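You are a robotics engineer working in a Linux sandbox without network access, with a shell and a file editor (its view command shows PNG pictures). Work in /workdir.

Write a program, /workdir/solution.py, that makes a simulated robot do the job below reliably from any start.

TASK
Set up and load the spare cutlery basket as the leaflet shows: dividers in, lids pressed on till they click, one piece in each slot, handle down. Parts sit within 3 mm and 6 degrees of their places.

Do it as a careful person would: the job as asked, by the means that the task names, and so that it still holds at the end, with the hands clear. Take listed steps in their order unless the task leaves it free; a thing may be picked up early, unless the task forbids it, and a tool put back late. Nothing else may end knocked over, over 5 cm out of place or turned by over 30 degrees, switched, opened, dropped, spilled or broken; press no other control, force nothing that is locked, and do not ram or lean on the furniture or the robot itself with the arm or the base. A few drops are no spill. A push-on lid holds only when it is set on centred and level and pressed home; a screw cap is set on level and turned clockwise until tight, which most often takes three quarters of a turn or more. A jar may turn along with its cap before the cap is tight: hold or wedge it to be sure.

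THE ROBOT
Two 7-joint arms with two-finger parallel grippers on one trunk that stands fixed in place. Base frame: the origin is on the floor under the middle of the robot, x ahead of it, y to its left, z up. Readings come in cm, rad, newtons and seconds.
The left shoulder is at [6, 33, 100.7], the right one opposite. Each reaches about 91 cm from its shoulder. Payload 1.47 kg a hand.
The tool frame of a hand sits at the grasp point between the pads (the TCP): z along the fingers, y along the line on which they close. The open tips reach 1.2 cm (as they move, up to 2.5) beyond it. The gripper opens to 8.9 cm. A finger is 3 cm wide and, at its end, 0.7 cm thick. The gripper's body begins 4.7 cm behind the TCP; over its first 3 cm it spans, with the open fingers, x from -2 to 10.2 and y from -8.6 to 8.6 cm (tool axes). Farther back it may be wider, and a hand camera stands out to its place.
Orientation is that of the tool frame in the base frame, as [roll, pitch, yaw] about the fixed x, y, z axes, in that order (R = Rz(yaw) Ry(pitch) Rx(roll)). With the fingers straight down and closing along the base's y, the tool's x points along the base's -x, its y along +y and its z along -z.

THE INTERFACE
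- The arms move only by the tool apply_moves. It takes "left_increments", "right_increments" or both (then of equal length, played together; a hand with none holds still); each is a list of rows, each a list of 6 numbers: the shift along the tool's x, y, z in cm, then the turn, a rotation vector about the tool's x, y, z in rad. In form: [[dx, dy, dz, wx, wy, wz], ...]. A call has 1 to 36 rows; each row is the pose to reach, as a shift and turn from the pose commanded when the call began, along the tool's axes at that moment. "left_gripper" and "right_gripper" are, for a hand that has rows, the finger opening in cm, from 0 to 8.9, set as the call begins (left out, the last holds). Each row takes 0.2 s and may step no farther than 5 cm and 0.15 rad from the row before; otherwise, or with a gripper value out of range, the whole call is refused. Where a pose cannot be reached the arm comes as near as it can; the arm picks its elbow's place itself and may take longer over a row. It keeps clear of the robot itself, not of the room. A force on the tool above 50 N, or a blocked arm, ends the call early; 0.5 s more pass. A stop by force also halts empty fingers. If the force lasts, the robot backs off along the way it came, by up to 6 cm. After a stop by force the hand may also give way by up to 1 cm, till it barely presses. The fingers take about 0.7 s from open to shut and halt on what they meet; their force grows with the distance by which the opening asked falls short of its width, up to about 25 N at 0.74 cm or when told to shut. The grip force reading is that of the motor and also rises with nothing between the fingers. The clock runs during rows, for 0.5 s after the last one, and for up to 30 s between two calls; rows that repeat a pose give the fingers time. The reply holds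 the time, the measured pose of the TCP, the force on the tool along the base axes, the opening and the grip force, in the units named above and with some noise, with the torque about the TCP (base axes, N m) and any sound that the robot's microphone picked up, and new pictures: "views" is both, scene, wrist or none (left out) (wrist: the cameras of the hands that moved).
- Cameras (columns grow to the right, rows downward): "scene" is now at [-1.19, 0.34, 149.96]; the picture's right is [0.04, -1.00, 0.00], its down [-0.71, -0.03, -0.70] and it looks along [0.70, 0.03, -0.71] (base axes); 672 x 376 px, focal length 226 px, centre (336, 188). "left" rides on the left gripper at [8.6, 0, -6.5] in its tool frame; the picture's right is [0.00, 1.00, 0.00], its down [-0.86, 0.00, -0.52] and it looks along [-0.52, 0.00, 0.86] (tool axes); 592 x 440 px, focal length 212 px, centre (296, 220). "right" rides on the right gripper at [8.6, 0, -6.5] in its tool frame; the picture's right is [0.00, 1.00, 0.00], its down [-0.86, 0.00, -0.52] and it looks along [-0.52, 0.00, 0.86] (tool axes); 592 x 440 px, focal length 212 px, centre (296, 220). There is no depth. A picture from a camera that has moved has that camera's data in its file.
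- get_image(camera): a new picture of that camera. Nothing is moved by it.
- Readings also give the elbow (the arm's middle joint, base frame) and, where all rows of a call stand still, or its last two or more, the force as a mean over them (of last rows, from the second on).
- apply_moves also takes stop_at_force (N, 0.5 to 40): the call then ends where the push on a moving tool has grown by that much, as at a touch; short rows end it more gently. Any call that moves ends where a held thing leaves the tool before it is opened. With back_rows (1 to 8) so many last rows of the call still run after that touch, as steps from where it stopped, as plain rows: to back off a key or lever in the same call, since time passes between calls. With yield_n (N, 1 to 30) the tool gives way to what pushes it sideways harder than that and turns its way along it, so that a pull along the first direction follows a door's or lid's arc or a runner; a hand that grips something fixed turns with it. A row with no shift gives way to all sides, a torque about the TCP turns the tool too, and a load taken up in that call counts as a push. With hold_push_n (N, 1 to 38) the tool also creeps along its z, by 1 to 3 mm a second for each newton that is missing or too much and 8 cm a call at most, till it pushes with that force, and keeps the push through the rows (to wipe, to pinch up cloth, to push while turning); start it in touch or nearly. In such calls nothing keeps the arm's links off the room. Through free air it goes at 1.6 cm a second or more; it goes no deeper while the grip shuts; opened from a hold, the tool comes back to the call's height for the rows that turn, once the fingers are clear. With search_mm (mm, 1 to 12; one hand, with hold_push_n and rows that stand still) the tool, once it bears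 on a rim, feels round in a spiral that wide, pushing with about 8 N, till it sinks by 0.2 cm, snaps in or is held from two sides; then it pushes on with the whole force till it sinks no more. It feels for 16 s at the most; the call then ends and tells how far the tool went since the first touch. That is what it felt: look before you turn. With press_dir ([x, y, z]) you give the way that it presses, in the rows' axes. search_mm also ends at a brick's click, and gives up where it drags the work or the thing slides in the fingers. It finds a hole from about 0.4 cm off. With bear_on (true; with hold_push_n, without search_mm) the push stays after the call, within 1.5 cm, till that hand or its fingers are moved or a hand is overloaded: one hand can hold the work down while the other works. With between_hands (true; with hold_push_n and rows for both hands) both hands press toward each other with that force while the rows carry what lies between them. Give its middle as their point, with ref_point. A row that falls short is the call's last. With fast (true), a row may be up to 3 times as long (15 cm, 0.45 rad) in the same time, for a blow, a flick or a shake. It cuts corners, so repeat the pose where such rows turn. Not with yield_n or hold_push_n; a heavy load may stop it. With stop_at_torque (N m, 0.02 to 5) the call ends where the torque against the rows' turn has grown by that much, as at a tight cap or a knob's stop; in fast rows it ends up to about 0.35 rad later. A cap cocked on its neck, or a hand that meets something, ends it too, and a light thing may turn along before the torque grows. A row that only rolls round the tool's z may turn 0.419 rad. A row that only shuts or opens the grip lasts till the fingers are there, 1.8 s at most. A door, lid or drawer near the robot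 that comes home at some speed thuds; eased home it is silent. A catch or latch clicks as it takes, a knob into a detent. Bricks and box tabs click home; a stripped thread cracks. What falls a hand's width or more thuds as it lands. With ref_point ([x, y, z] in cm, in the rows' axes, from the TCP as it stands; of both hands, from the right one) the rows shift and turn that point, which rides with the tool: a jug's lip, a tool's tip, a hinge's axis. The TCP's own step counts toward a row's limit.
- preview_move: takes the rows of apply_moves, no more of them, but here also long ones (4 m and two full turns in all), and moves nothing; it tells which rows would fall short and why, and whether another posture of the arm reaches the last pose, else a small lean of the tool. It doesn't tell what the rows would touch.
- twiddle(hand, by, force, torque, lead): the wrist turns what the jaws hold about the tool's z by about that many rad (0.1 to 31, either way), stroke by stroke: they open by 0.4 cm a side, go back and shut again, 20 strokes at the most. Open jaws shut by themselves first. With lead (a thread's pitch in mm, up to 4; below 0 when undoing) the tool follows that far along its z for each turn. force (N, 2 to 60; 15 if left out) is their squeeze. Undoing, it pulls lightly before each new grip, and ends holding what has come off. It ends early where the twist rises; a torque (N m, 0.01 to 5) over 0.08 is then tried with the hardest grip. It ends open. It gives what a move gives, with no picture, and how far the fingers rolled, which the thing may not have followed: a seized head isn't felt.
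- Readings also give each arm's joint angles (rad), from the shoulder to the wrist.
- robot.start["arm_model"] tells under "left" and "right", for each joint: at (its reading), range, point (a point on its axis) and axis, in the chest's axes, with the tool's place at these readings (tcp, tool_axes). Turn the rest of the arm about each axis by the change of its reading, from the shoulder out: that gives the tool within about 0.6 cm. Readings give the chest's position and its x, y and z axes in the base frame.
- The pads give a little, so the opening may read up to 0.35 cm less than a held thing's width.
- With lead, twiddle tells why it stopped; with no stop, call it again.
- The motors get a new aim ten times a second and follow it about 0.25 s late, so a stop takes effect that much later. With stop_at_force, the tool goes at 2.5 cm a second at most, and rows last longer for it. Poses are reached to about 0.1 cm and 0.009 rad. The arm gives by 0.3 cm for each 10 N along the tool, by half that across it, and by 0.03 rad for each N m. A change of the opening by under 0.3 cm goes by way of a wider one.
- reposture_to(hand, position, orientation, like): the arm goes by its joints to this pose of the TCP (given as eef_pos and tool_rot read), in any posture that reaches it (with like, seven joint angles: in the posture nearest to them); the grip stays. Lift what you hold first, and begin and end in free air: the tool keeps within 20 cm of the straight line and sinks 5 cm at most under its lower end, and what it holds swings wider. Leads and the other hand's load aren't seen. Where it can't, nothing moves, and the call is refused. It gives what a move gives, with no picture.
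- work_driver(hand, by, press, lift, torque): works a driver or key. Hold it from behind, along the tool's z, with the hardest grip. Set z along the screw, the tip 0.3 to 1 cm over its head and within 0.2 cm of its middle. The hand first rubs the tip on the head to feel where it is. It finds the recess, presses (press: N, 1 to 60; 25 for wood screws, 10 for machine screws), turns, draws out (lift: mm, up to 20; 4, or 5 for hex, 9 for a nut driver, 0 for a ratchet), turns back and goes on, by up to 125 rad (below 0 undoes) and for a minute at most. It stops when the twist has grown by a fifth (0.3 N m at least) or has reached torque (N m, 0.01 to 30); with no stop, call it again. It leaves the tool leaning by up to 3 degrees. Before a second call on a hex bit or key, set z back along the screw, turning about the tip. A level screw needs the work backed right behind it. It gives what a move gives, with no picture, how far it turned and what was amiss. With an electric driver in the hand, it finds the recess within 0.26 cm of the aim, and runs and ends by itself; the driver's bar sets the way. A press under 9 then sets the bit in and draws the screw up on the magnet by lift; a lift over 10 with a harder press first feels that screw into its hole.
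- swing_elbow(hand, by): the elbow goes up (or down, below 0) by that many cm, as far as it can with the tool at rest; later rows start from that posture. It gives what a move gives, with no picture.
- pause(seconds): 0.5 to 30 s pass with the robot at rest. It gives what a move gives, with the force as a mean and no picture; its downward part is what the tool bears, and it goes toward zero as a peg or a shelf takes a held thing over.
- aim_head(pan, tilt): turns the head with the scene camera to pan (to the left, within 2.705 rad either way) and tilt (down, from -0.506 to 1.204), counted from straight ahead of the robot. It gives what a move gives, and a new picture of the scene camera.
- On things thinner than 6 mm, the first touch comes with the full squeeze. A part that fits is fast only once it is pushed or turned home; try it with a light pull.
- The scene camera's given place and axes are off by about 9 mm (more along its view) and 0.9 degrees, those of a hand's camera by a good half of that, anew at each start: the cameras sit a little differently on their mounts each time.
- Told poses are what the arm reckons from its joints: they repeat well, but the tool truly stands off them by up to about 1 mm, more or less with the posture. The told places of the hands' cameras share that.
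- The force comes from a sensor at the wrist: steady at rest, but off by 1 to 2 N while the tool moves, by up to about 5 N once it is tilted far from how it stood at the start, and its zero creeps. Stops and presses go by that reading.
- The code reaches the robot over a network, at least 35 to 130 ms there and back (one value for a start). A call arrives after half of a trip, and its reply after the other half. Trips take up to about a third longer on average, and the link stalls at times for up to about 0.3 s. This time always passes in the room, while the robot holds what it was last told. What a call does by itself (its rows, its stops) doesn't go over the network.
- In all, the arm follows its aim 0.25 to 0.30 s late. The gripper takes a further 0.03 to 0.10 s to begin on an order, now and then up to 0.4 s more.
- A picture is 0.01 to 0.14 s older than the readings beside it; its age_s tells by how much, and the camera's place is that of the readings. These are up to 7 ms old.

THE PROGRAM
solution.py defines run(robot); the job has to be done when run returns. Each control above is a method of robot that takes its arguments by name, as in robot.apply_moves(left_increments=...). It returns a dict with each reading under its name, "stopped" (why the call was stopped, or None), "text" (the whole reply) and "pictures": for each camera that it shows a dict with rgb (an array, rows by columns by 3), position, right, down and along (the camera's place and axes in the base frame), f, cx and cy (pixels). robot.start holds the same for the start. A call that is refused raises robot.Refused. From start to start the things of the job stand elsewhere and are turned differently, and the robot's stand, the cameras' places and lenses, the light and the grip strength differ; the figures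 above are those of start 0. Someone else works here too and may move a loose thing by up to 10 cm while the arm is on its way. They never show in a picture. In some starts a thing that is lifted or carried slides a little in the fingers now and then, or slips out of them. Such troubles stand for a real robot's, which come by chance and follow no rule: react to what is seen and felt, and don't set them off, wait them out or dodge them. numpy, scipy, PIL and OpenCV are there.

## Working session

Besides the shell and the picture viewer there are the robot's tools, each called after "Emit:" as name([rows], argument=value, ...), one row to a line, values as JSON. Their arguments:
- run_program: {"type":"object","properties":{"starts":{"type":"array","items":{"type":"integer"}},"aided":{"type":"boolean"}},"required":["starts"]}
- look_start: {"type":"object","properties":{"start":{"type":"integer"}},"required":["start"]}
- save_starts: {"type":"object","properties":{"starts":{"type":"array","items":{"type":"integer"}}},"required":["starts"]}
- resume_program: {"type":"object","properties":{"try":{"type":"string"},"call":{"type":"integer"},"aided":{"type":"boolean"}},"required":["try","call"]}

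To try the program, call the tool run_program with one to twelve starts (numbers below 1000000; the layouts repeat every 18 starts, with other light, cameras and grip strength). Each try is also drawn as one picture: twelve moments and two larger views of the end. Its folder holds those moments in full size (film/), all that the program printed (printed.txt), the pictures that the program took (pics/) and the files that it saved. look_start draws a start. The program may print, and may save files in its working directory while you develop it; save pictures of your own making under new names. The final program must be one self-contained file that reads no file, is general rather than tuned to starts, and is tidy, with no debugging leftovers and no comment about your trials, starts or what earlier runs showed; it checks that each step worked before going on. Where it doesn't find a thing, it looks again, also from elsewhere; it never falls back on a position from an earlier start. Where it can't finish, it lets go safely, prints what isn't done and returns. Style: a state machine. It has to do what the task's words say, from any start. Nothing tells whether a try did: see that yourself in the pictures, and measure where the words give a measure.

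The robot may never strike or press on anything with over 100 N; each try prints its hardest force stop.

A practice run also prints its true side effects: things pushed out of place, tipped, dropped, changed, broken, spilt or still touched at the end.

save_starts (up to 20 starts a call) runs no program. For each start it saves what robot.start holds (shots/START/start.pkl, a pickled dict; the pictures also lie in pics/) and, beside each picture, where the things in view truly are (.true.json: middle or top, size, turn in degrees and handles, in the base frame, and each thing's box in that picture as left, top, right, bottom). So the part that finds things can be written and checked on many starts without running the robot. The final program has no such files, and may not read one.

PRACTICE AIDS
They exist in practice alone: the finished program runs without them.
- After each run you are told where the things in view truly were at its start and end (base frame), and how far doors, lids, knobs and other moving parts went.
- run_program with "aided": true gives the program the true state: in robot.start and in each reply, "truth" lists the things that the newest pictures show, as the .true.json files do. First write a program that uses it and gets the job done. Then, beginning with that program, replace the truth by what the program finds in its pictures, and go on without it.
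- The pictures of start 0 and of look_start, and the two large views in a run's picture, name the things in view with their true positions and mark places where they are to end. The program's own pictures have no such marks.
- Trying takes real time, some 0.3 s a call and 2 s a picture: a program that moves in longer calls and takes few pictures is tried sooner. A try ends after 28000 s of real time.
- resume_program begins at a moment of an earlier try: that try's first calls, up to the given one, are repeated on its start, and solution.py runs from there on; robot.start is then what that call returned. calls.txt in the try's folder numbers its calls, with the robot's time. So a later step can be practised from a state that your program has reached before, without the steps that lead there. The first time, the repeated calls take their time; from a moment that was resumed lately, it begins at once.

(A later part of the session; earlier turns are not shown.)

Emit:
run_program(starts=[0,1,6,17], aided=true)

```text
start 0: the program ran to its end; ended at 172 s after 99 calls; force stops 0; side effects: cb divider0 is still touched; picture: runs/014_start0/film.png
truly, at the start (base frame, cm): basket divider middle [63.0, -0.3, 78.4], turned -90.0 degrees; basket divider middle [63.0, -5.5, 78.4], turned -90.0 degrees; basket divider middle [63.0, -10.7, 78.4], turned -90.0 degrees; dinner fork middle [78.3, 36.0, 76.2], turned -90.0 degrees; dinner fork middle [78.3, 31.6, 76.2], turned -90.0 degrees; dinner fork middle [78.3, 27.2, 76.2], turned -90.0 degrees; soup spoon middle [78.0, 22.4, 76.1], turned -90.0 degrees; soup spoon middle [78.0, 17.3, 76.1], turned -90.0 degrees; soup spoon middle [78.0, 12.2, 76.1], turned -90.0 degrees; cake fork middle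 [76.1, -23.8, 76.2], turned -90.0 degrees; cake fork middle [76.1, -28.2, 76.2], turned -90.0 degrees; cake fork middle [76.1, -32.6, 76.2], turned -90.0 degrees; coffee spoon middle [75.9, -37.1, 76.2], turned -90.0 degrees; coffee spoon middle [75.9, -41.5, 76.2], turned -90.0 degrees; coffee spoon middle [75.9, -45.9, 76.2], turned -90.0 degrees; slotted lid middle [60.2, 40.5, 75.7], turned -130.0 degrees
truly, at the end (base frame, cm): basket divider middle [65.3, -1.5, 88.6], turned -90.0 degrees; basket divider middle [63.0, -5.5, 78.4], turned -90.0 degrees; basket divider middle [63.0, -10.7, 78.4], turned -90.0 degrees; dinner fork middle [78.3, 36.0, 76.2], turned -90.0 degrees; dinner fork middle [78.3, 31.6, 76.2], turned -90.0 degrees; dinner fork middle [78.3, 27.2, 76.2], turned -90.0 degrees; soup spoon middle [78.0, 22.4, 76.1], turned -90.0 degrees; soup spoon middle [78.0, 17.3, 76.1], turned -90.0 degrees; soup spoon middle [78.0, 12.2, 76.1], turned -90.0 degrees; cake fork middle [76.1, -23.8, 76.2], turned -90.0 degrees; cake fork middle [76.1, -28.2, 76.2], turned -90.0 degrees; cake fork middle [76.1, -32.6, 76.2], turned -90.0 degrees; coffee spoon middle [75.9, -37.1, 76.2], turned -90.0 degrees; coffee spoon middle [75.9, -41.5, 76.2], turned -90.0 degrees; coffee spoon middle [75.9, -45.9, 76.2], turned -90.0 degrees; slotted lid middle [60.2, 40.5, 75.7], turned -130.0 degrees
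uth -90.0 0 model [0.08 0.04 0.87]
     fit divider share 0.80 moved [-0.15  0.03 -0.05] [-0.    0.03 -0.26] at [66.28 -1.56 84.47] [0.08 0.07 0.61]
  89 t157 r app 6 [75.7, -1.48, 92.2] F [-0.7, -0.6, 0.1] w 0.4 q [0.5, 0.8, -0.1, 1.2, -0.2, 0.7, 0.6]
  look v0090_insert_divider_r.pkl
     T basket divider [77.8, -1.5, 88.7] -90.0 0 [85.0, 92.3]
     HELD divider truth - model [-1.1  -0.04  0.31] truth -90.0 0 model [0.18 0.07 0.66]
     fit Assembly share 0.97 moved [ 0.01 -0.02 -0.  ] [-0.01 -0.02 -0.02] at [78.99 -7.47 74.8 ] [-0.01 -0.02  0.84]
  91 t159 r app 3 [75.7, -1.41, 90.61] F [-0.4, -0.4, 0.0] w 0.4 q [0.5, 0.8, -0.1, 1.2, -0.2, 0.7, 0.6]
  92 t162 r app 13 [75.76, -1.39, 89.73] F [-0.5, -0.6, 0.4] w 0.4 q [0.5, 0.8, -0.1, 1.2, -0.3, 0.7, 0.6] stopped in row 11 (right hand): the force on the tool changed by as much as was asked; the commanded pose now lies on the row's line, as far along as the tool got
  93 t164 r app 9 [63.15, -1.56, 91.94] F [-0.5, -0.3, 0.1] w 0.4 q [0.7, 0.4, -0.1, 1.8, -0.4, 0.5, 0.9]
  look v0094_insert_divider_r.pkl
     T basket divider [65.3, -1.5, 88.5] -90.0 0 [84.8, 92.1]
     T basket divider [63.0, -5.5, 78.4] -90.0 0 [74.8, 82.1]
     T basket divider [63.0, -10.7, 78.4] -90.0 0 [74.8, 82.1]
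     HELD divider truth - model [-1.07  0.06  0.36] truth -90.0 0 model [ 0.18 -0.16  0.2 ]
     fit divider share 0.86 moved [ 0.15 -0.04 -0.03] [0.   0.01 0.04] at [66.53 -1.59 84.47] [ 0.18 -0.15  0.25]
  95 t166 r app 6 [75.57, -1.36, 92.15] F [-0.6, -1.0, 0.2] w 0.4 q [0.5, 0.8, -0.1, 1.2, -0.2, 0.7, 0.6]
  look v0096_insert_divider_r.pkl
     T basket divider [77.7, -1.3, 88.6] -89.0 0 [84.9, 92.3]
     HELD divider truth - model [-1.24  0.06  0.27] truth -89.0 0 model [ 0.08 -0.15  1.17]
     fit Assembly share 0.97 moved [-0.03  0.04 -0.01] [-0.   -0.03  0.02] at [78.96 -7.44 74.79] [-0.   -0.03  0.85]
  97 t167 r app 3 [75.48, -1.52, 90.63] F [-0.4, -0.3, -0.6] w 0.4 q [0.5, 0.8, -0.1, 1.2, -0.2, 0.7, 0.6]
  98 t170 r app 13 [75.46, -1.53, 89.73] F [-0.4, -0.4, 0.6] w 0.4 q [0.5, 0.8, -0.1, 1.2, -0.2, 0.7, 0.6] stopped in row 10 (right hand): the force on the tool changed by as much as was asked; the commanded pose now lies on the row's line, as far along as the tool got
  99 t172 r app 9 [63.21, -1.5, 92.15] F [-0.4, -0.6, 0.3] w 0.4 q [0.7, 0.4, -0.1, 1.8, -0.4, 0.6, 0.8]
divider 1: the divider does not go into its grooves
== recover divider 1 (call 99, cpu 26, real 271)
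real 271.06392645835876 cpu 26.039486475

start 1: the program ran to its end; ended at 497 s after 280 calls; force stops 0; side effects: cb dinner fork1 is still touched; picture: runs/014_start1/film.png
truly, at the start (base frame, cm): basket divider middle [53.0, 4.7, 78.4], turned -90.0 degrees; basket divider middle [53.0, -0.5, 78.4], turned -90.0 degrees; basket divider middle [53.0, -5.7, 78.4], turned -90.0 degrees; dinner fork middle [68.3, 41.0, 76.2], turned -90.0 degrees; dinner fork middle [68.3, 36.6, 76.2], turned -90.0 degrees; dinner fork middle [68.3, 32.2, 76.2], turned -90.0 degrees; soup spoon middle [68.0, 27.4, 76.1], turned -90.0 degrees; soup spoon middle [68.0, 22.3, 76.1], turned -90.0 degrees; soup spoon middle [68.0, 17.2, 76.1], turned -90.0 degrees; cake fork middle [66.1, -18.8, 76.2], turned -90.0 degrees; cake fork middle [66.1, -23.2, 76.2], turned -90.0 degrees; cake fork middle [66.1, -27.6, 76.2], turned -90.0 degrees; coffee spoon middle [65.9, -32.1, 76.2], turned -90.0 degrees; coffee spoon middle [65.9, -36.5, 76.2], turned -90.0 degrees; coffee spoon middle [65.9, -40.9, 76.2], turned -90.0 degrees; slotted lid middle [50.5, 35.0, 75.9], turned 3.0 degrees
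truly, at the end (base frame, cm): basket divider middle [69.6, 3.6, 78.8], turned -90.0 degrees; basket divider middle [69.6, -2.4, 78.8], turned -91.0 degrees; basket divider middle [69.5, -8.4, 78.8], turned -91.0 degrees; dinner fork middle [72.8, 6.6, 85.0], turned -90.0 degrees; dinner fork middle [69.4, 6.6, 96.4], turned -91.0 degrees; dinner fork middle [68.3, 32.2, 76.2], turned -90.0 degrees; soup spoon middle [68.0, 27.4, 76.1], turned -90.0 degrees; soup spoon middle [68.0, 22.3, 76.1], turned -90.0 degrees; soup spoon middle [68.0, 17.2, 76.1], turned -90.0 degrees; cake fork middle [66.1, -18.8, 76.2], turned -90.0 degrees; cake fork middle [66.1, -23.2, 76.2], turned -90.0 degrees; cake fork middle [66.1, -27.6, 76.2], turned -90.0 degrees; coffee spoon middle [65.9, -32.1, 76.2], turned -90.0 degrees; coffee spoon middle [65.9, -36.5, 76.2], turned -90.0 degrees; slotted lid middle [69.5, 6.6, 83.7], turned -90.0 degrees; slotted lid middle [69.5, 0.6, 83.7], turned -90.0 degrees
4, -0.6, -0.5] w 2.44 q [0.7, 0.6, -0.0, 1.2, -0.5, 0.9, -2.2]
  272 t487 r app 16 [68.86, 6.62, 102.39] F [0.5, -0.7, 0.8] w 2.44 q [0.6, 0.6, 0.0, 1.2, -0.5, 0.8, -2.2] stopped in row 10 (right hand): the force on the tool changed by as much as was asked; the commanded pose now lies on the row's line, as far along as the tool got
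  look v0273_insert_piece_r.pkl
     T dinner fork [72.8, 6.6, 85.0] -90.0 1 [75.2, 94.8]
     T dinner fork [69.7, 6.5, 93.3] -91.0 2 [83.5, 103.1]
     HELD dinner fork truth - model [ 0.17 -0.05 -0.  ] truth -91.0 2 model [-155.67  -89.8   155.73]
     fit dinner fork share 0.77 moved [ 0.    0.01 -0.01] [-0.02 -2.28 -0.02] at [69.85  6.56 93.3 ] [-178.69  -87.54  178.73]
     fit lid share 0.95 moved [ 0.15 -0.01  0.  ] [ 0.   -0.    0.01] at [69.55  6.71 82.7 ] [ 0.   -0.   -0.25]
  274 t489 r app 3 [69.21, 6.86, 103.0] F [0.3, -0.6, -0.1] w 2.44 q [0.6, 0.7, 0.0, 1.1, -0.4, 0.9, -2.3]
  275 t491 r app 16 [69.2, 6.77, 102.42] F [0.3, -0.7, 0.7] w 2.44 q [0.6, 0.6, 0.0, 1.2, -0.5, 0.9, -2.3] stopped in row 10 (right hand): the force on the tool changed by as much as was asked; the commanded pose now lies on the row's line, as far along as the tool got
  look v0276_insert_piece_r.pkl
     T dinner fork [72.8, 6.6, 85.0] -90.0 1 [75.2, 94.8]
     T dinner fork [69.7, 6.7, 93.3] -91.0 4 [83.5, 103.1]
     HELD dinner fork truth - model [-0.08 -0.04  0.  ] truth -91.0 4 model [ 47.86 -89.82 -48.22]
     fit dinner fork share 0.82 moved [-0. -0.  0.] [0.01 2.28 0.06] at [69.46  6.73 93.31] [  1.76 -87.6   -2.11]
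     fit lid share 0.87 moved [ 0.11 -0.03  0.  ] [ 0.   -0.    0.08] at [69.51  6.68 82.7 ] [ 0.   -0.   -0.18]
  277 t493 r app 4 [68.57, 6.73, 102.93] F [0.6, -0.5, -0.2] w 2.44 q [0.7, 0.6, 0.0, 1.2, -0.5, 0.9, -2.2]
  278 t496 r app 16 [68.66, 6.79, 102.38] F [0.3, -0.4, 0.7] w 2.44 q [0.6, 0.6, 0.0, 1.2, -0.5, 0.8, -2.2] stopped in row 10 (right hand): the force on the tool changed by as much as was asked; the commanded pose now lies on the row's line, as far along as the tool got
dinner fork 2: the handle does not go into its slot
== recover dinner fork 2 (call 278, cpu 62, real 761)
  279 t497 r app 3 [68.62, 6.74, 105.59] F [0.2, -0.7, 0.1] w 2.44 q [0.6, 0.6, 0.0, 1.2, -0.5, 0.9, -2.3]
== find_basket dinner fork 2 (call 279, cpu 62, real 763)
dinner fork 2: reposture_to was refused: it found no way there; nothing moved
== recover dinner fork 2 (call 280, cpu 63, real 765)
real 764.5307593345642 cpu 62.939141229

start 6: the program ran to its end; ended at 325 s after 176 calls; force stops 0; side effects: cb lid3 is still touched; picture: runs/014_start6/film.png
truly, at the start (base frame, cm): basket divider middle [43.0, -0.3, 78.4], turned -90.0 degrees; basket divider middle [43.0, -5.5, 78.4], turned -90.0 degrees; basket divider middle [43.0, -10.7, 78.4], turned -90.0 degrees; dinner fork middle [58.3, 36.0, 76.2], turned -90.0 degrees; dinner fork middle [58.3, 31.6, 76.2], turned -90.0 degrees; dinner fork middle [58.3, 27.2, 76.2], turned -90.0 degrees; soup spoon middle [58.0, 22.4, 76.1], turned -90.0 degrees; soup spoon middle [58.0, 17.3, 76.1], turned -90.0 degrees; soup spoon middle [58.0, 12.2, 76.1], turned -90.0 degrees; cake fork middle [56.1, -23.8, 76.2], turned -90.0 degrees; cake fork middle [56.1, -28.2, 76.2], turned -90.0 degrees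; cake fork middle [56.1, -32.6, 76.2], turned -90.0 degrees; coffee spoon middle [55.9, -37.1, 76.2], turned -90.0 degrees; coffee spoon middle [55.9, -41.5, 76.2], turned -90.0 degrees; coffee spoon middle [55.9, -45.9, 76.2], turned -90.0 degrees; slotted lid middle [42.8, 36.3, 75.9], turned 12.0 degrees
truly, at the end (base frame, cm): basket divider middle [59.4, -1.2, 78.8], turned -90.0 degrees; basket divider middle [59.4, -7.2, 78.8], turned -90.0 degrees; basket divider middle [59.3, -13.2, 78.8], turned -90.0 degrees; dinner fork middle [58.3, 36.0, 76.2], turned -90.0 degrees; dinner fork middle [58.3, 31.6, 76.2], turned -90.0 degrees; dinner fork middle [58.3, 27.2, 76.2], turned -90.0 degrees; soup spoon middle [58.0, 22.4, 76.1], turned -90.0 degrees; soup spoon middle [58.0, 17.3, 76.1], turned -90.0 degrees; soup spoon middle [58.0, 12.2, 76.1], turned -90.0 degrees; cake fork middle [56.1, -23.8, 76.2], turned -90.0 degrees; cake fork middle [56.1, -28.2, 76.2], turned -90.0 degrees; cake fork middle [56.1, -32.6, 76.2], turned -90.0 degrees; coffee spoon middle [55.9, -37.1, 76.2], turned -90.0 degrees; coffee spoon middle [55.9, -41.5, 76.2], turned -90.0 degrees; coffee spoon middle [55.9, -45.9, 76.2], turned -90.0 degrees; slotted lid middle [59.3, 1.8, 83.7], turned -90.0 degrees
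    loose dinner fork [48.5  27.18 76.2   0.01  0.   -0.08]
     loose soup spoon [48.55 22.32 76.2  -0.    0.    0.07]
     loose soup spoon [48.58 17.14 76.19 -0.01  0.    0.23]
     loose soup spoon [48.61 12.06 76.2  -0.    0.    0.03]
     loose cake fork [ 48.42 -23.39  76.2    0.     0.    -0.16]
     loose cake fork [ 48.42 -27.79  76.19   0.     0.    -0.13]
     loose cake fork [ 48.42 -32.2   76.2    0.01  -0.    -0.48]
     loose coffee spoon [ 48.34 -36.77  76.2    0.    -0.    -0.07]
     loose coffee spoon [ 48.29 -41.22  76.2    0.01  -0.     0.08]
     loose coffee spoon [ 48.29 -45.66  76.2   -0.    -0.     0.09]
     loose lid [ 54.94 -61.85  74.31   1.15   0.64  20.05]
== choose lid 4 (call 165, cpu 47, real 455)
     plan right [ 54.94 -61.85  74.31   1.15   0.64  20.05] (0, 0, False)
== pick lid 4 (call 165, cpu 47, real 456)
  166 t308 r app 1 [35.02, -42.94, 96.77] F [0.4, 0.2, 1.3] w 4.4 q [-0.6, -0.8, -0.0, 2.8, 0.6, 1.0, -1.5]
  167 t310 r rep  [48.06, -64.35, 86.92] F [0.1, 0.2, 0.7] w 4.4 q [-0.7, 0.2, 0.0, 2.1, 0.5, 0.7, -1.4]
  look v0168_pick_r.pkl
     fit lid share 0.94 moved [-0.01 -0.05 -0.57] [0.05 0.   2.19] at [ 55.46 -62.16  74.23] [ 0.05  0.   20.19]
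     fit lid share 0.94 moved [ 0.38 -0.46 -0.11] [ 0.07 -0.02  0.15] at [ 55.46 -62.16  74.2 ] [ 0.07 -0.02 20.2 ]
  169 t312 r app 4 [48.57, -64.65, 80.77] F [0.0, 0.0, 0.4] w 4.4 q [-0.8, 0.4, 0.0, 2.1, 0.6, 0.6, -1.5]
  170 t314 r app 9 [48.59, -64.7, 77.87] F [0.1, -0.1, 0.8] w 4.4 q [-0.8, 0.4, 0.1, 2.1, 0.6, 0.5, -1.6]
  171 t316 r app 1 [48.59, -64.7, 77.83] F [-0.1, 0.1, 0.9] w 2.81 q [-0.8, 0.4, 0.1, 2.1, 0.6, 0.5, -1.6]
  172 t317 r app 6 [48.52, -64.64, 83.83] F [-0.1, 0.0, 0.3] w 2.81 q [-0.8, 0.3, 0.1, 2.1, 0.5, 0.6, -1.5]
== set_lid lid 4 (call 172, cpu 48, real 473)
  173 t320 r app 5 [42.47, -64.64, 93.83] F [0.1, 0.3, 0.4] w 2.81 q [-0.8, -0.0, -0.0, 2.2, 0.4, 0.9, -1.5]
  174 t323 r rep  [49.18, -17.51, 94.32] F [0.0, -0.8, 0.0] w 2.81 q [0.3, -0.2, 0.1, 2.4, -0.2, 0.6, 0.5]
  175 t325 r app 5 [52.17, -17.57, 89.38] F [-0.1, 0.1, 0.4] w 2.81 q [0.3, -0.0, 0.1, 2.4, -0.2, 0.4, 0.5]
  look v0176_set_lid_r.pkl
     fit lid share 0.66 moved [0.07 0.03 0.03] [ 0.58  0.17 -0.43] at [ 59.57 -17.35  85.76] [0.66 0.06 1.21]
     fit Assembly share 0.34 moved [0.06 0.62 0.1 ] [ 0.17 -0.02 -2.48] at [59.29 -7.68 74.9 ] [ 0.17 -0.02 -0.74]
lid 4: the basket is not where it was
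== recover lid 4 (call 176, cpu 50, real 489)
real 488.60815954208374 cpu 49.935519279

start 17: the program ran to its end; ended at 241 s after 125 calls; force stops 0; side effects: none; picture: runs/014_start17/film.png
truly, at the start (base frame, cm): basket divider middle [63.0, 9.7, 78.4], turned -90.0 degrees; basket divider middle [63.0, 4.5, 78.4], turned -90.0 degrees; basket divider middle [63.0, -0.7, 78.4], turned -90.0 degrees; dinner fork middle [78.3, 46.0, 76.2], turned -90.0 degrees; dinner fork middle [78.3, 41.6, 76.2], turned -90.0 degrees; dinner fork middle [78.3, 37.2, 76.2], turned -90.0 degrees; soup spoon middle [78.0, 32.4, 76.1], turned -90.0 degrees; soup spoon middle [78.0, 27.3, 76.1], turned -90.0 degrees; soup spoon middle [78.0, 22.2, 76.1], turned -90.0 degrees; cake fork middle [76.1, -13.8, 76.2], turned -90.0 degrees; cake fork middle [76.1, -18.2, 76.2], turned -90.0 degrees; cake fork middle [76.1, -22.6, 76.2], turned -90.0 degrees; coffee spoon middle [75.9, -27.1, 76.2], turned -90.0 degrees; coffee spoon middle [75.9, -31.5, 76.2], turned -90.0 degrees; coffee spoon middle [75.9, -35.9, 76.2], turned -90.0 degrees; slotted lid middle [59.2, 41.7, 75.9], turned -48.0 degrees
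truly, at the end (base frame, cm): basket divider middle [78.9, 8.6, 78.8], turned -90.0 degrees; basket divider middle [78.8, 2.5, 78.8], turned -90.0 degrees; basket divider middle [78.9, -3.4, 78.8], turned -90.0 degrees; dinner fork middle [78.3, 46.0, 76.2], turned -90.0 degrees; dinner fork middle [78.3, 41.6, 76.2], turned -90.0 degrees; dinner fork middle [78.3, 37.2, 76.2], turned -90.0 degrees; soup spoon middle [78.0, 32.4, 76.1], turned -90.0 degrees; soup spoon middle [78.0, 27.3, 76.1], turned -90.0 degrees; soup spoon middle [78.0, 22.2, 76.1], turned -90.0 degrees; cake fork middle [76.1, -13.8, 76.2], turned -90.0 degrees; cake fork middle [76.1, -18.2, 76.2], turned -90.0 degrees; cake fork middle [76.1, -22.6, 76.2], turned -90.0 degrees; coffee spoon middle [75.9, -27.1, 76.2], turned -90.0 degrees; coffee spoon middle [75.9, -31.5, 76.2], turned -90.0 degrees; coffee spoon middle [75.9, -35.9, 76.2], turned -90.0 degrees; slotted lid middle [79.2, 12.1, 84.5], turned -90.0 degrees
fit lid share 0.77 moved [ 0.08 -0.    0.17] [ 0.21  0.69 -3.66] at [59.02 19.33 74.97] [  0.19   0.69 122.34]
     fit lid share 0.81 moved [-0.29  0.14  0.32] [-0.28 -0.98 -0.32] at [59.02 19.33 74.96] [ -0.28  -0.98 -57.71]
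  113 t222 l app 3 [55.08, 25.59, 81.53] F [0.4, 1.1, -0.4] w 4.35 q [-0.0, 0.2, 0.1, 2.3, 0.6, 0.5, -1.4]
  114 t225 l app 9 [55.08, 25.58, 78.56] F [0.7, 1.0, -0.1] w 4.35 q [-0.0, 0.3, 0.1, 2.3, 0.7, 0.4, -1.5]
  115 t226 l app 1 [55.08, 25.58, 78.57] F [1.0, 1.0, 0.0] w 2.79 q [-0.0, 0.3, 0.1, 2.3, 0.7, 0.4, -1.5]
  116 t228 l app 5 [55.13, 25.49, 84.54] F [0.6, 1.0, -0.8] w 2.79 q [-0.0, 0.2, 0.1, 2.3, 0.5, 0.5, -1.4]
== set_lid lid 1 (call 116, cpu 39, real 340)
  117 t230 l app 3 [55.18, 25.49, 89.61] F [0.6, 0.9, -0.7] w 2.79 q [-0.0, 0.1, 0.1, 2.3, 0.5, 0.7, -1.3]
  118 t233 l rep  [71.17, 11.53, 94.28] F [-0.2, 0.6, -0.3] w 2.79 q [0.4, 0.5, -0.1, 1.5, -0.1, 0.8, 0.4]
  119 t234 l app 4 [71.1, 11.52, 89.45] F [0.4, 0.2, 2.6] w 2.79 q [0.4, 0.6, -0.1, 1.6, -0.1, 0.7, 0.5]
  look v0120_set_lid_l.pkl
     T slotted lid [78.9, 12.1, 84.3] -90.0 11 [82.7, 86.0]
     HELD lid truth - model [ 0.44  0.54 -2.71] truth -90.0 11 model [ 0.19 -0.51  0.24]
     fit lid share 0.76 moved [ 0.03 -0.19 -0.02] [-0.14  0.62  0.4 ] at [78.48 11.41 85.81] [0.05 0.11 0.64]
     fit Assembly share 0.97 moved [0.37 0.03 0.05] [ 0.03 -0.   -0.09] at [78.85  2.62 74.85] [ 0.03 -0.    0.29]
  121 t236 l app 3 [71.54, 11.38, 89.3] F [-7.5, 0.5, 20.5] w 2.79 q [0.4, 0.6, -0.1, 1.6, -0.1, 0.6, 0.4]
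  122 t238 l app 34 [71.65, 11.38, 89.29] F [-0.1, 0.3, 1.4] w 2.79 q [0.4, 0.6, -0.1, 1.6, -0.1, 0.6, 0.4] stopped in row 7 (left hand): the force on the tool changed by as much as was asked; the commanded pose now lies on the row's line, as far along as the tool got
  123 t239 l app 1 [71.65, 11.4, 89.24] F [-0.2, 0.6, 0.1] w 4.41 q [0.4, 0.6, -0.1, 1.6, -0.1, 0.6, 0.4]
  124 t240 l app 3 [71.41, 11.82, 93.34] F [0.0, 0.7, -0.1] w 4.41 q [0.4, 0.5, -0.1, 1.5, -0.1, 0.8, 0.4]
== press_lid lid 1 (call 124, cpu 40, real 362)
  look v0125_press_lid_l.pkl
     T slotted lid [79.2, 12.1, 84.5] -90.0 0 [83.4, 85.6]
     fit Assembly share 0.84 moved [ 0.01 -0.18  0.08] [-0.12 -0.04 -0.11] at [78.86  2.42 74.88] [-0.12 -0.04  0.18]
     fit lid share 0.34 moved [0.05 0.56 0.66] [ 0.56 -2.58  0.2 ] at [78.88 12.   83.45] [ 0.56 -2.58  0.37]
lid 1: the lid is not seen on the basket
== recover lid 1 (call 125, cpu 40, real 364)
real 363.7848207950592 cpu 40.182432708
```

```bash
cd /workdir; grep -n "== pick divider 1" -A42 runs/014_start0/printed.txt | cut -c1-190; echo; grep -n "^==\|^[a-z]" runs/014_start17/printed.txt | cut -c1-150; cat tmp/fake0.txt | cut -c1-220
```

```text
55:== pick divider 1 (call 27, cpu 19, real 101)
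56-  28 t70 r app 1 [54.09, -40.6, 96.77] F [0.2, -0.1, 0.2] w 2.4 q [-0.1, -0.2, -0.1, 2.5, 0.2, 0.3, -0.3]
57-  29 t73 r rep  [60.47, -0.26, 90.96] F [-0.1, 0.0, 0.0] w 2.4 q [0.7, 0.4, -0.1, 1.9, -0.4, 0.5, 0.9]
58-  look v0030_pick_r.pkl
59-     T basket divider [63.0, -0.3, 78.4] -90.0 0 [74.8, 82.1]
60-     T basket divider [63.0, -5.5, 78.4] -90.0 0 [74.8, 82.1]
61-     T basket divider [63.0, -10.7, 78.4] -90.0 0 [74.8, 82.1]
62-     fit divider share 0.95 moved [ 0.13 -0.17 -0.  ] [ 0.    0.   -0.01] at [62.94 -5.51 74.8 ] [ 0.    0.   -0.01]
63-     fit divider share 0.95 moved [ 0.33 -0.09 -0.02] [ 0.   -0.02  0.65] at [62.98 -0.32 74.76] [ 0.   -0.02  0.34]
64-  31 t76 r app 4 [60.87, -0.34, 84.98] F [0.1, -0.1, 0.0] w 2.4 q [0.7, 0.5, -0.2, 1.9, -0.5, 0.4, 1.0]
65-  32 t79 r app 9 [60.84, -0.27, 81.92] F [0.2, 0.0, 0.3] w 2.4 q [0.8, 0.6, -0.2, 1.9, -0.5, 0.3, 1.1]
66-  33 t80 r app 1 [60.85, -0.29, 81.92] F [0.0, -0.4, 0.0] w 0.4 q [0.7, 0.6, -0.2, 1.9, -0.5, 0.3, 1.0]
67-  34 t82 r app 5 [60.78, -0.35, 87.97] F [-0.3, 0.2, -0.3] w 0.4 q [0.7, 0.4, -0.2, 1.9, -0.5, 0.5, 1.0]
68-== insert_divider divider 1 (call 34, cpu 21, real 121)
69-  35 t83 r rep  [63.77, -1.28, 91.8] F [0.2, -0.2, -0.1] w 0.4 q [0.7, 0.4, -0.1, 1.8, -0.4, 0.6, 0.9]
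70-  look v0036_insert_divider_r.pkl
71-     T basket divider [65.9, -1.3, 88.3] -90.0 0 [84.7, 92.0]
72-     T basket divider [63.0, -5.5, 78.4] -90.0 0 [74.8, 82.1]
73-     T basket divider [63.0, -10.7, 78.4] -90.0 0 [74.8, 82.1]
74-     HELD divider truth - model [-0.02 -0.01  0.  ] truth -90.0 0 model [ 0.03 -0.07 -0.27]
75-     fit divider share 0.82 moved [ 0.39 -0.01 -0.03] [ 0.    0.01 -0.21] at [66.31 -1.31 84.62] [ 0.03 -0.06 -0.48]
76-  37 t85 r app 6 [76.42, -1.31, 91.9] F [-0.1, 0.0, 0.0] w 0.4 q [0.5, 0.8, -0.1, 1.1, -0.2, 0.8, 0.6]
77-  look v0038_insert_divider_r.pkl
78-     T basket divider [78.5, -1.3, 88.4] -90.0 0 [84.7, 92.1]
79-     HELD divider truth - model [-0.46  0.03  0.04] truth -90.0 0 model [-0.08 -0.01 -0.08]
80-     fit Assembly share 0.99 moved [ 0.27 -0.12  0.03] [ 0.01 -0.04  0.39] at [79.18 -7.47 74.83] [ 0.01 -0.04  0.14]
81-  39 t86 r app 3 [76.61, -1.48, 90.44] F [-0.4, 0.0, -0.3] w 0.4 q [0.5, 0.9, -0.1, 1.1, -0.3, 0.7, 0.6]
82-  40 t89 r app 13 [76.6, -1.43, 89.71] F [-0.3, -0.2, 0.6] w 0.4 q [0.5, 0.9, -0.1, 1.1, -0.3, 0.7, 0.6] stopped in row 9 (right hand): the force on the tool changed by as much as was ask
83-  41 t91 r app 9 [63.83, -1.35, 91.83] F [0.0, 0.0, 0.1] w 0.4 q [0.7, 0.4, -0.1, 1.8, -0.4, 0.5, 0.8]
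84-  look v0042_insert_divider_r.pkl
85-     T basket divider [66.0, -1.3, 88.3] -90.0 0 [84.7, 92.0]
86-     T basket divider [63.0, -5.5, 78.4] -90.0 0 [74.8, 82.1]
87-     T basket divider [63.0, -10.7, 78.4] -90.0 0 [74.8, 82.1]
88-     HELD divider truth - model [-0.37  0.06  0.  ] truth -90.0 0 model [-0.02 -0.06  0.01]
89-     fit divider share 0.69 moved [ 0.16 -0.01 -0.03] [ 0.    0.01 -0.17] at [66.54 -1.37 84.62] [-0.02 -0.05 -0.16]
90-  43 t93 r app 6 [76.44, -1.6, 91.84] F [-0.3, -0.3, -0.4] w 0.4 q [0.5, 0.8, -0.1, 1.1, -0.2, 0.8, 0.6]
91-  look v0044_insert_divider_r.pkl
92-     T basket divider [78.6, -1.6, 88.4] -90.0 0 [84.7, 92.0]
93-     HELD divider truth - model [-0.55  0.03  0.12] truth -90.0 0 model [-0.08 -0.17 -0.19]
94-     fit Assembly share 0.98 moved [0.02 0.03 0.01] [-0.   -0.03 -0.05] at [79.2  -7.45 74.81] [-0.   -0.03  0.09]
95-  45 t94 r app 3 [76.61, -1.56, 90.41] F [0.1, -0.2, -0.2] w 0.4 q [0.5, 0.9, -0.1, 1.1, -0.2, 0.7, 0.6]
96-  46 t97 r app 13 [76.66, -1.49, 89.68] F [-0.2, -0.5, -0.2] w 0.4 q [0.5, 0.9, -0.1, 1.1, -0.2, 0.7, 0.6] stopped in row 9 (right hand): the force on the tool changed by as much as was a
97-  47 t99 r app 9 [63.7, -1.24, 91.94] F [0.0, -0.7, -0.3] w 0.4 q [0.7, 0.4, -0.1, 1.8, -0.4, 0.6, 0.8]

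1:== find_basket divider 1 (call 0, cpu 1, real 0)
7:== calibrate divider 1 (call 4, cpu 3, real 12)
28:== search divider 1 (call 22, cpu 7, real 65)
55:== choose divider 1 (call 29, cpu 20, real 109)
57:== pick divider 1 (call 29, cpu 20, real 110)
72:== insert_divider divider 1 (call 37, cpu 21, real 132)
94:== choose divider 2 (call 47, cpu 22, real 162)
96:== pick divider 2 (call 47, cpu 23, real 163)
108:== insert_divider divider 2 (call 53, cpu 24, real 177)
131:== choose divider 3 (call 63, cpu 25, real 206)
133:== pick divider 3 (call 63, cpu 25, real 207)
145:== insert_divider divider 3 (call 71, cpu 26, real 223)
169:== choose lid 1 (call 81, cpu 27, real 252)
171:== pick lid 1 (call 81, cpu 28, real 253)
183:== set_lid lid 1 (call 89, cpu 29, real 270)
195:== press_lid lid 1 (call 96, cpu 29, real 287)
200:lid 1: the lid lies off its place
201:== recover lid 1 (call 97, cpu 29, real 288)
202:== find_basket lid 1 (call 97, cpu 30, real 288)
207:== calibrate lid 1 (call 100, cpu 32, real 295)
208:== search lid 1 (call 100, cpu 32, real 295)
232:== choose lid 1 (call 108, cpu 37, real 321)
234:== pick lid 1 (call 108, cpu 38, real 322)
245:== set_lid lid 1 (call 116, cpu 39, real 340)
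258:== press_lid lid 1 (call 124, cpu 40, real 362)
263:lid 1: the lid is not seen on the basket
264:== recover lid 1 (call 125, cpu 40, real 364)
265:real 363.7848207950592 cpu 40.182432708
The basket is set up and loaded.
(63, -5.5, 0) t 1037 calls 473 cpu 74 worst 2.2 r1 r1 r1 l0 l1 r0 r0 l0 l0 l0 l0 l0 l0 r0R l0 r0R l0 r0 r0R l0 r0R l0 r0R l0
The basket is set up and loaded.
(63, 4.5, 1) t 1066 calls 485 cpu 74 worst 1.0 l1 l1 r1 l0 l0 r0 r0 l0R r0 l0R r0 l0R r0 l0R r0 l0 l0 r0 r0 r0 r0R l0 r0 r0
The basket is set up and loaded.
(53, -0.5, 3) t 942 calls 426 cpu 81 worst 0.3 l0 r0 r0 l0 r0 l0 r0 l0 l0 l0 l0 l0 l0 r0 r0 r0 r0 r0 r0
The basket is set up and loaded.
(58, -0.5, 2) t 957 calls 435 cpu 80 worst 0.7 l0 r0 r0 l0 r0 l0 r0 l0 l0 l0 l0 l0 l0 r0 r0 r0 r0R l0 r0 r0
The basket is set up and loaded.
(53, -5.5, 4) t 925 calls 421 cpu 70 worst 2.0 r0 r0 r0 l0 r0 l0 r0 l0 l0 l0 l0 r0 r0 r0 r0 r0 r0 r0 r0
The basket is set up and loaded.
(48, 4.5, 5) t 940 calls 428 cpu 75 worst 0.2 l0 l0 r0 l0 r0 l0 l0 l0 l0 l0 l0 l0 l0 l0 l0 r0 r0 r0 r0
(48, -15.5, 7) t 348 calls 154 cpu 17 worst 0.9 r0 r0 r0 r0 r0 r0 r0 l0 r0 !! dinner fork 2 HAND_OVER: the right arm found no free way
The basket is set up and loaded.
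(48, -10.5, 6) t 937 calls 427 cpu 62 worst 0.5 r0 r0 r0 r0 r0 l0 r2 l0 l0 l0 r0 r0 r0 r0 r0 r0 r0R l0 r0 r0
The basket is set up and loaded.
(48, -0.5, 8) t 923 calls 424 cpu 72 worst 0.2 l0 r0 r0 r0 r0 l0 l0 l0 l0 l0 l0 l0 r0 r0 r0 r0 r0 r0 r0
The basket is set up and loaded.
(48, -5.5, 9) t 935 calls 422 cpu 73 worst 0.2 r0 r0 r0 l0 r0 l0 r0 l0 l0 l0 l0 r0 r0 r0 r0 r0 r0 r0 r0
The basket is set up and loaded.
(43, -5.5, 10) t 972 calls 434 cpu 73 worst 0.7 r0 r0 r0 r0 r0 l0 r0 l0 l0 l0 r0 r0 r0 r0 r0 r0 r0 r0 r0
The basket is set up and loaded.
(43, -0.5, 11) t 954 calls 429 cpu 75 worst 0.5 l0 r0 r0 l0 r0 l0 r0 l0 l0 l0 l0 l0 r0 l0 r0 r0 r0 r0 r0
```

```bash
cd /workdir; grep -n "^==\|^[a-z]" runs/014_start6/printed.txt | tail -12| cut -c1-150;  grep -n "== hand_over dinner fork 1" -A125 runs/014_start1/printed.txt | grep -v " T " | cut -c1-170
```

```text
278:== pick lid 4 (call 142, cpu 37, real 388)
288:lid 4: the fingers did not get hold of the lid
289:== recover lid 4 (call 149, cpu 38, real 401)
292:== find_basket lid 4 (call 151, cpu 38, real 403)
304:== calibrate lid 4 (call 158, cpu 42, real 427)
305:== search lid 4 (call 158, cpu 42, real 427)
326:== choose lid 4 (call 165, cpu 47, real 455)
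328:== pick lid 4 (call 165, cpu 47, real 456)
338:== set_lid lid 4 (call 172, cpu 48, real 473)
345:lid 4: the basket is not where it was
346:== recover lid 4 (call 176, cpu 50, real 489)
347:real 488.60815954208374 cpu 49.935519279
376:== hand_over dinner fork 1 (call 192, cpu 50, real 541)
377-  193 t362 l app 5 [55.22, 41.2, 94.07] F [-0.3, 0.7, -0.9] w 1.4 q [-0.2, -0.1, 0.0, 2.5, 0.2, 0.3, -0.4]
378-  194 t365 l rep  [50.09, -6.03, 93.67] F [1.4, 0.0, -1.4] w 1.4 q [0.5, 0.3, 0.1, 1.9, 0.5, 0.7, -1.3]
379-  195 t367 l app 6 [52.95, -6.17, 83.65] F [1.1, 0.3, -1.2] w 1.4 q [0.4, 0.5, 0.2, 1.9, 0.6, 0.6, -1.5]
380-  196 t368 r app 1 [34.99, -44.21, 105.34] F [-0.1, -0.6, 0.1] w 3.72 q [-0.3, -0.7, -0.1, 2.4, 0.2, 1.3, -1.2]
381-  197 t371 r rep  [52.91, -26.79, 85.51] F [0.3, -0.5, 0.2] w 3.72 q [-0.3, 0.4, 0.1, 2.1, 1.0, 1.2, -2.4]
382-  look v0198_hand_over_l.pkl
384-     HELD dinner fork truth - model [-0.02 -0.1   0.11] truth 180.0 90 model [ -0.08  -0.13 -90.11]
385-     fit dinner fork share 0.88 moved [-0.05 -0.02 -0.01] [ 0.01 -0.51 -0.09] at [ 52.9  -13.26  81.85] [ -0.07  -0.64 -90.2 ]
386-  look v0199_hand_over_r.pkl
387-     HELD dinner fork truth - model [ 0.   -0.14  0.05] truth 180.0 90 model [ -0.07  -0.64 -90.2 ]
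388-     fit Head share 0.92 moved [ 0.18 -0.02  0.  ] [-0.01 -1.14 -0.02] at [52.91 -3.66 81.67] [ -0.08  -1.78 -90.22]
389-  200 t373 r app 2 [52.77, -25.14, 84.91] F [-0.1, -0.4, 0.2] w 3.72 q [-0.3, 0.4, 0.1, 2.1, 1.0, 1.2, -2.4]
390-  201 t375 r app 8 [52.9, -22.36, 82.82] F [0.1, -0.4, 0.2] w 3.72 q [-0.3, 0.4, 0.2, 2.1, 1.0, 1.1, -2.4]
391-  202 t376 r app 1 [52.89, -22.37, 82.82] F [-0.3, -0.7, 0.4] w 2.44 q [-0.3, 0.4, 0.2, 2.1, 1.0, 1.1, -2.4]
392-  203 t377 l app 1 [52.95, -6.18, 83.67] F [1.2, -0.3, -0.5] w 2.81 q [0.4, 0.5, 0.2, 1.9, 0.6, 0.6, -1.5]
393-  204 t378 l app 4 [52.87, -5.78, 90.59] F [1.6, 0.2, -0.9] w 2.81 q [0.4, 0.4, 0.2, 1.9, 0.6, 0.7, -1.4]
394-== insert_piece dinner fork 1 (call 204, cpu 52, real 573)
395-  205 t381 l rep  [34.88, 44.22, 105.26] F [0.3, 0.1, -0.8] w 2.81 q [-0.4, -0.7, -0.1, 2.4, 0.2, 1.3, -1.2]
396-  206 t383 r app 3 [52.86, -22.38, 87.84] F [0.3, -0.5, -0.3] w 2.44 q [-0.3, 0.3, 0.1, 2.1, 1.0, 1.2, -2.3]
397-  207 t385 r rep  [58.28, 6.68, 110.71] F [0.0, -0.4, 0.0] w 2.44 q [0.8, 0.3, -0.0, 1.5, -0.5, 1.0, -2.2]
398-  208 t387 r app 4 [58.29, 6.68, 105.74] F [0.1, -0.5, -0.3] w 2.44 q [0.8, 0.3, -0.0, 1.6, -0.5, 0.9, -2.1]
399-  look v0209_insert_piece_r.pkl
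401-     HELD dinner fork truth - model [ 0.17 -0.07 -0.12] truth -90.0 2 model [-18.7  -89.77  18.85]
402-     fit dinner fork share 0.95 moved [-0.   -0.01 -0.04] [ 0.08  0.53 -0.04] at [58.79  6.67 96.82] [ -2.75 -89.25   2.98]
403-     fit Assembly share 0.80 moved [-0.07  0.03  0.03] [-0.01 -0.06 -0.17] at [69.3  -2.32 74.83] [-0.01 -0.06 -0.3 ]
404-  210 t390 r app 9 [72.01, 6.75, 103.85] F [0.2, -0.6, -0.3] w 2.44 q [0.6, 0.7, -0.0, 1.0, -0.4, 0.9, -2.3]
405-  look v0211_insert_piece_r.pkl
407-     HELD dinner fork truth - model [ 0.22 -0.08 -0.14] truth -91.0 1 model [ 138.56  -89.55 -138.85]
408-     fit dinner fork share 0.63 moved [-0.   -0.   -0.01] [-0.05  0.16  0.42] at [72.67  6.73 94.94] [-146.2   -89.78  145.87]
409-     fit lid share 0.87 moved [ 0.2  -0.05  0.  ] [0.   0.   0.02] at [69.55  6.67 82.7 ] [ 0.    0.   -0.29]
410-  212 t393 r app 20 [72.13, 6.67, 102.39] F [0.3, -0.4, 0.6] w 2.44 q [0.6, 0.7, -0.0, 1.1, -0.5, 0.9, -2.3] stopped in row 13 (right hand): the force on the tool cha
411-  look v0213_insert_piece_r.pkl
413-     HELD dinner fork truth - model [ 0.18 -0.04 -0.  ] truth -91.0 1 model [-154.52  -89.61  154.1 ]
414-     fit dinner fork share 0.61 moved [-0.    0.02 -0.  ] [-0.13 -0.14  0.04] at [72.84  6.65 93.3 ] [-157.18  -89.46  156.63]
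415-     fit lid share 0.82 moved [ 0.24 -0.04  0.  ] [0.   0.   0.06] at [69.59  6.68 82.7 ] [ 0.    0.   -0.25]
416-  214 t394 r app 3 [72.24, 6.66, 102.97] F [0.2, -0.4, -0.3] w 2.44 q [0.6, 0.7, 0.0, 1.0, -0.4, 0.9, -2.3]
417-  215 t397 r app 16 [72.26, 6.6, 102.39] F [0.3, -0.4, 0.9] w 2.44 q [0.6, 0.7, 0.0, 1.1, -0.4, 0.9, -2.3] stopped in row 10 (right hand): the force on the tool chang
418-  look v0216_insert_piece_r.pkl
420-     HELD dinner fork truth - model [ 0.21 -0.07 -0.  ] truth -90.0 1 model [ 86.81 -89.69 -86.77]
421-     fit dinner fork share 0.58 moved [-0.    0.01 -0.01] [-0.03 -0.05  0.14] at [72.9   6.66 93.3 ] [ 101.41  -89.83 -101.39]
422-     fit lid share 0.82 moved [ 0.22 -0.04  0.  ] [-0.    0.    0.02] at [69.57  6.68 82.7 ] [-0.    0.   -0.28]
423-  217 t398 r app 3 [72.27, 6.71, 102.98] F [0.0, -0.5, -0.4] w 2.44 q [0.6, 0.7, 0.0, 1.0, -0.4, 0.9, -2.3]
424-  218 t401 r app 16 [72.27, 6.66, 102.4] F [0.4, -0.3, 0.5] w 2.44 q [0.6, 0.7, 0.0, 1.0, -0.4, 0.9, -2.3] stopped in row 10 (right hand): the force on the tool chang
425-  look v0219_insert_piece_r.pkl
427-     HELD dinner fork truth - model [ 0.19 -0.03 -0.  ] truth -91.0 1 model [-95.07 -89.65  94.61]
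428-     fit dinner fork share 0.65 moved [-0.    0.01 -0.  ] [-0.08  0.06  0.02] at [72.9   6.64 93.3 ] [-86.27 -89.63  85.73]
429-     fit lid share 0.80 moved [ 0.21 -0.04  0.  ] [0.   0.   0.07] at [69.56  6.68 82.7 ] [ 0.    0.   -0.23]
430-  220 t402 r app 3 [72.06, 6.55, 103.0] F [0.3, -0.4, -0.5] w 2.44 q [0.6, 0.7, 0.0, 1.1, -0.4, 0.9, -2.3]
431-  221 t405 r app 16 [72.09, 6.63, 102.39] F [0.3, -0.4, 0.7] w 2.44 q [0.6, 0.7, 0.0, 1.1, -0.4, 0.9, -2.3] stopped in row 10 (right hand): the force on the tool chan
432-  look v0222_insert_piece_r.pkl
434-     HELD dinner fork truth - model [ 0.18 -0.1  -0.  ] truth -90.0 1 model [ 81.33 -89.85 -81.39]
435-     fit dinner fork share 0.82 moved [ 0.   -0.02 -0.01] [ 0.06 -2.86 -0.05] at [73.13  6.69 93.3 ] [ 176.01  -87.15 -176.02]
436-     fit lid share 0.81 moved [ 0.19 -0.08  0.  ] [ 0.  0. -0.] at [69.54  6.64 82.7 ] [ 0.    0.   -0.31]
437-  223 t406 r app 3 [72.16, 6.72, 103.04] F [-0.1, -0.5, -0.6] w 2.44 q [0.6, 0.8, 0.0, 0.9, -0.4, 1.0, -2.4]
438-  224 t409 r app 16 [72.25, 6.72, 102.44] F [0.4, -0.4, 0.7] w 2.44 q [0.6, 0.8, 0.0, 1.0, -0.4, 1.0, -2.4] stopped in row 10 (right hand): the force on the tool chan
439-  look v0225_insert_piece_r.pkl
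441-     HELD dinner fork truth - model [-0.24 -0.05 -0.  ] truth -91.0 4 model [ 69.88 -89.92 -70.38]
442-     fit dinner fork share 0.86 moved [-0.   -0.01  0.  ] [ 0.05  2.47 -0.15] at [72.49  6.77 93.32] [  5.19 -87.5   -5.64]
443-     fit lid share 0.83 moved [ 0.22 -0.05  0.  ] [ 0.   -0.   -0.03] at [69.57  6.67 82.7 ] [ 0.   -0.   -0.34]
444-  226 t410 r app 3 [72.08, 6.47, 103.0] F [0.4, -0.3, -0.4] w 2.44 q [0.6, 0.7, 0.0, 1.0, -0.4, 0.9, -2.3]
445-  227 t414 r app 16 [72.19, 6.56, 101.4] F [0.1, -0.5, -0.3] w 2.44 q [0.6, 0.7, 0.0, 1.1, -0.5, 0.9, -2.3]
446-  228 t418 r app 16 [72.11, 6.54, 94.27] F [0.7, -0.5, -0.2] w 2.44 q [0.6, 0.8, -0.0, 1.2, -0.5, 0.7, -2.2]
447-  229 t419 r app 1 [72.11, 6.55, 94.27] F [0.2, -0.6, 0.0] w 3.52 q [0.6, 0.8, -0.0, 1.2, -0.5, 0.7, -2.2]
448-  230 t421 r app 6 [68.65, 6.52, 101.21] F [0.4, -0.5, 0.2] w 3.52 q [0.6, 0.6, 0.0, 1.3, -0.5, 0.8, -2.2]
449-  look v0231_insert_piece_r.pkl
451-     fit Assembly share 0.73 moved [ 0.14 -0.04  0.02] [ 0.02  0.05 -0.03] at [69.43 -2.35 74.82] [ 0.02  0.05 -0.34]
452-== choose dinner fork 2 (call 231, cpu 55, real 645)
453-     plan left [58.37 36.81 76.2   0.01 -0.   -0.72] (0, 0, False)
454-== pick dinner fork 2 (call 231, cpu 56, real 646)
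455-  232 t424 r rep  [34.87, -44.31, 105.36] F [0.3, -0.4, 0.3] w 3.52 q [-0.4, -0.7, -0.1, 2.4, 0.2, 1.3, -1.2]
456-  233 t426 l rep  [61.07, 36.71, 87.16] F [0.5, 0.5, -0.4] w 2.81 q [-0.1, 0.2, 0.1, 2.3, 0.1, 0.2, -0.2]
457-  look v0234_pick_l.pkl
460-     fit dinner fork share 0.92 moved [-0.08  0.01  0.11] [ 0.02 -0.1   0.03] at [59.13 36.89 76.32] [  0.02  -0.1  179.61]
461-     fit dinner fork share 0.71 moved [ 0.2   0.08 -0.8 ] [ 0.78 -0.53 -3.21] at [59.28 32.4  75.44] [  0.79  -0.51 178.67]
462-  235 t428 l app 3 [61.05, 36.88, 81.27] F [0.2, 0.6, -0.5] w 2.81 q [-0.2, 0.3, 0.1, 2.3, 0.2, -0.0, -0.2]
463-  236 t430 l app 9 [61.11, 36.87, 78.27] F [-0.2, 0.7, -0.3] w 2.81 q [-0.2, 0.4, 0.1, 2.3, 0.2, -0.1, -0.3]
464-  237 t431 l app 1 [61.11, 36.87, 78.27] F [-0.3, 0.6, -0.3] w 1.4 q [-0.2, 0.4, 0.1, 2.3, 0.2, -0.1, -0.3]
465-  238 t433 l app 6 [61.13, 36.84, 84.25] F [-0.3, 0.4, -1.2] w 1.4 q [-0.2, 0.3, 0.1, 2.3, 0.2, 0.1, -0.2]
466-== hand_over dinner fork 2 (call 238, cpu 56, real 661)
467-  239 t438 l app 9 [51.12, 36.91, 100.22] F [-0.5, 0.8, -1.1] w 1.4 q [-0.1, -0.4, 0.0, 2.5, 0.1, 0.5, -0.2]
468-  240 t441 l rep  [48.09, -6.02, 93.86] F [1.4, -0.3, -1.6] w 1.4 q [0.4, 0.2, 0.2, 2.0, 0.5, 0.7, -1.3]
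469-  241 t444 l app 6 [52.85, -6.19, 83.72] F [1.7, -0.1, -1.2] w 1.4 q [0.4, 0.5, 0.2, 1.9, 0.6, 0.6, -1.5]
470-  242 t446 r rep  [52.97, -26.71, 85.58] F [0.3, -0.5, 0.4] w 3.52 q [-0.4, 0.4, 0.1, 2.1, 1.0, 1.2, -2.4]
471-  look v0243_hand_over_l.pkl
473-     HELD dinner fork truth - model [-0.08 -0.09 -0.07] truth 180.0 90 model [ -0.18  -0.13 -89.99]
474-     fit dinner fork share 0.98 moved [-0.06 -0.02 -0.15] [ 0.01 -0.59 -0.19] at [ 52.84 -13.26  81.68] [ -0.17  -0.72 -90.18]
475-  look v0244_hand_over_r.pkl
476-     HELD dinner fork truth - model [-0.04 -0.14  0.02] truth 180.0 90 model [ -0.17  -0.72 -90.18]
477-     fit Head share 0.84 moved [ 0.21 -0.02 -0.  ] [-0.   -1.11 -0.  ] at [52.85 -3.69 81.49] [ -0.18  -1.83 -90.18]
478-  245 t447 r app 2 [52.77, -25.2, 84.78] F [0.1, -0.6, 0.2] w 3.52 q [-0.3, 0.4, 0.1, 2.1, 1.0, 1.2, -2.4]
479-  246 t450 r app 9 [52.77, -22.43, 82.6] F [0.5, -0.5, 0.4] w 3.52 q [-0.3, 0.4, 0.2, 2.1, 1.0, 1.1, -2.4]
480-  247 t451 r app 1 [52.75, -22.42, 82.71] F [0.5, -0.5, 0.1] w 2.44 q [-0.3, 0.4, 0.2, 2.1, 1.0, 1.1, -2.4]
481-  248 t452 l app 1 [52.88, -6.18, 83.69] F [0.9, 0.3, -1.3] w 2.81 q [0.4, 0.5, 0.2, 1.9, 0.6, 0.6, -1.5]
482-  249 t453 l app 4 [52.89, -5.7, 90.61] F [0.9, -0.3, -0.8] w 2.81 q [0.4, 0.4, 0.2, 1.9, 0.5, 0.7, -1.4]
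483-== insert_piece dinner fork 2 (call 249, cpu 60, real 693)
484-  250 t455 l rep  [34.87, 44.26, 105.27] F [0.1, -0.2, -0.6] w 2.81 q [-0.4, -0.7, -0.1, 2.4, 0.2, 1.3, -1.2]
485-  251 t457 r app 3 [52.8, -22.49, 87.71] F [0.3, -0.5, -0.3] w 2.44 q [-0.3, 0.3, 0.2, 2.1, 1.0, 1.2, -2.3]
486-  252 t460 r rep  [58.35, 6.7, 110.76] F [0.4, -0.8, -0.4] w 2.44 q [0.8, 0.3, -0.0, 1.5, -0.5, 1.0, -2.2]
487-  253 t461 r app 4 [58.42, 6.66, 105.74] F [0.2, -0.6, -0.2] w 2.44 q [0.8, 0.3, -0.0, 1.6, -0.5, 0.9, -2.1]
488-  look v0254_insert_piece_r.pkl
490-     HELD dinner fork truth - model [ 0.21 -0.13 -0.22] truth -91.0 2 model [-73.68 -89.82  73.6 ]
491-     fit dinner fork share 0.84 moved [-0.   -0.04 -0.03] [ 0.17  0.59 -0.46] at [58.94  6.65 96.82] [ 24.62 -89.29 -24.54]
492-     fit Assembly share 0.79 moved [-0.08  0.03  0.01] [-0.02 -0.02  0.08] at [69.36 -2.33 74.81] [-0.02 -0.02 -0.26]
493-  255 t464 r app 7 [68.8, 6.73, 103.75] F [0.4, -0.7, -0.6] w 2.44 q [0.7, 0.6, -0.0, 1.2, -0.5, 0.9, -2.3]
494-  look v0256_insert_piece_r.pkl
497-     HELD dinner fork truth - model [ 0.25 -0.08 -0.14] truth -91.0 1 model [ 164.11  -89.77 -164.25]
498-     fit dinner fork share 0.68 moved [-0.   -0.02 -0.  ] [0.08 0.04 0.38] at [69.45  6.61 94.84] [-119.39  -89.64  119.31]
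499-     fit lid share 0.88 moved [ 0.14 -0.03  0.  ] [ 0.   -0.    0.09] at [69.54  6.68 82.7 ] [ 0.   -0.   -0.17]
500-  257 t467 r app 19 [68.93, 6.74, 102.41] F [0.6, -0.5, 0.8] w 2.44 q [0.7, 0.6, -0.0, 1.2, -0.5, 0.8, -2.2] stopped in row 12 (right hand): the force on the tool cha
501-  look v0258_insert_piece_r.pkl
```

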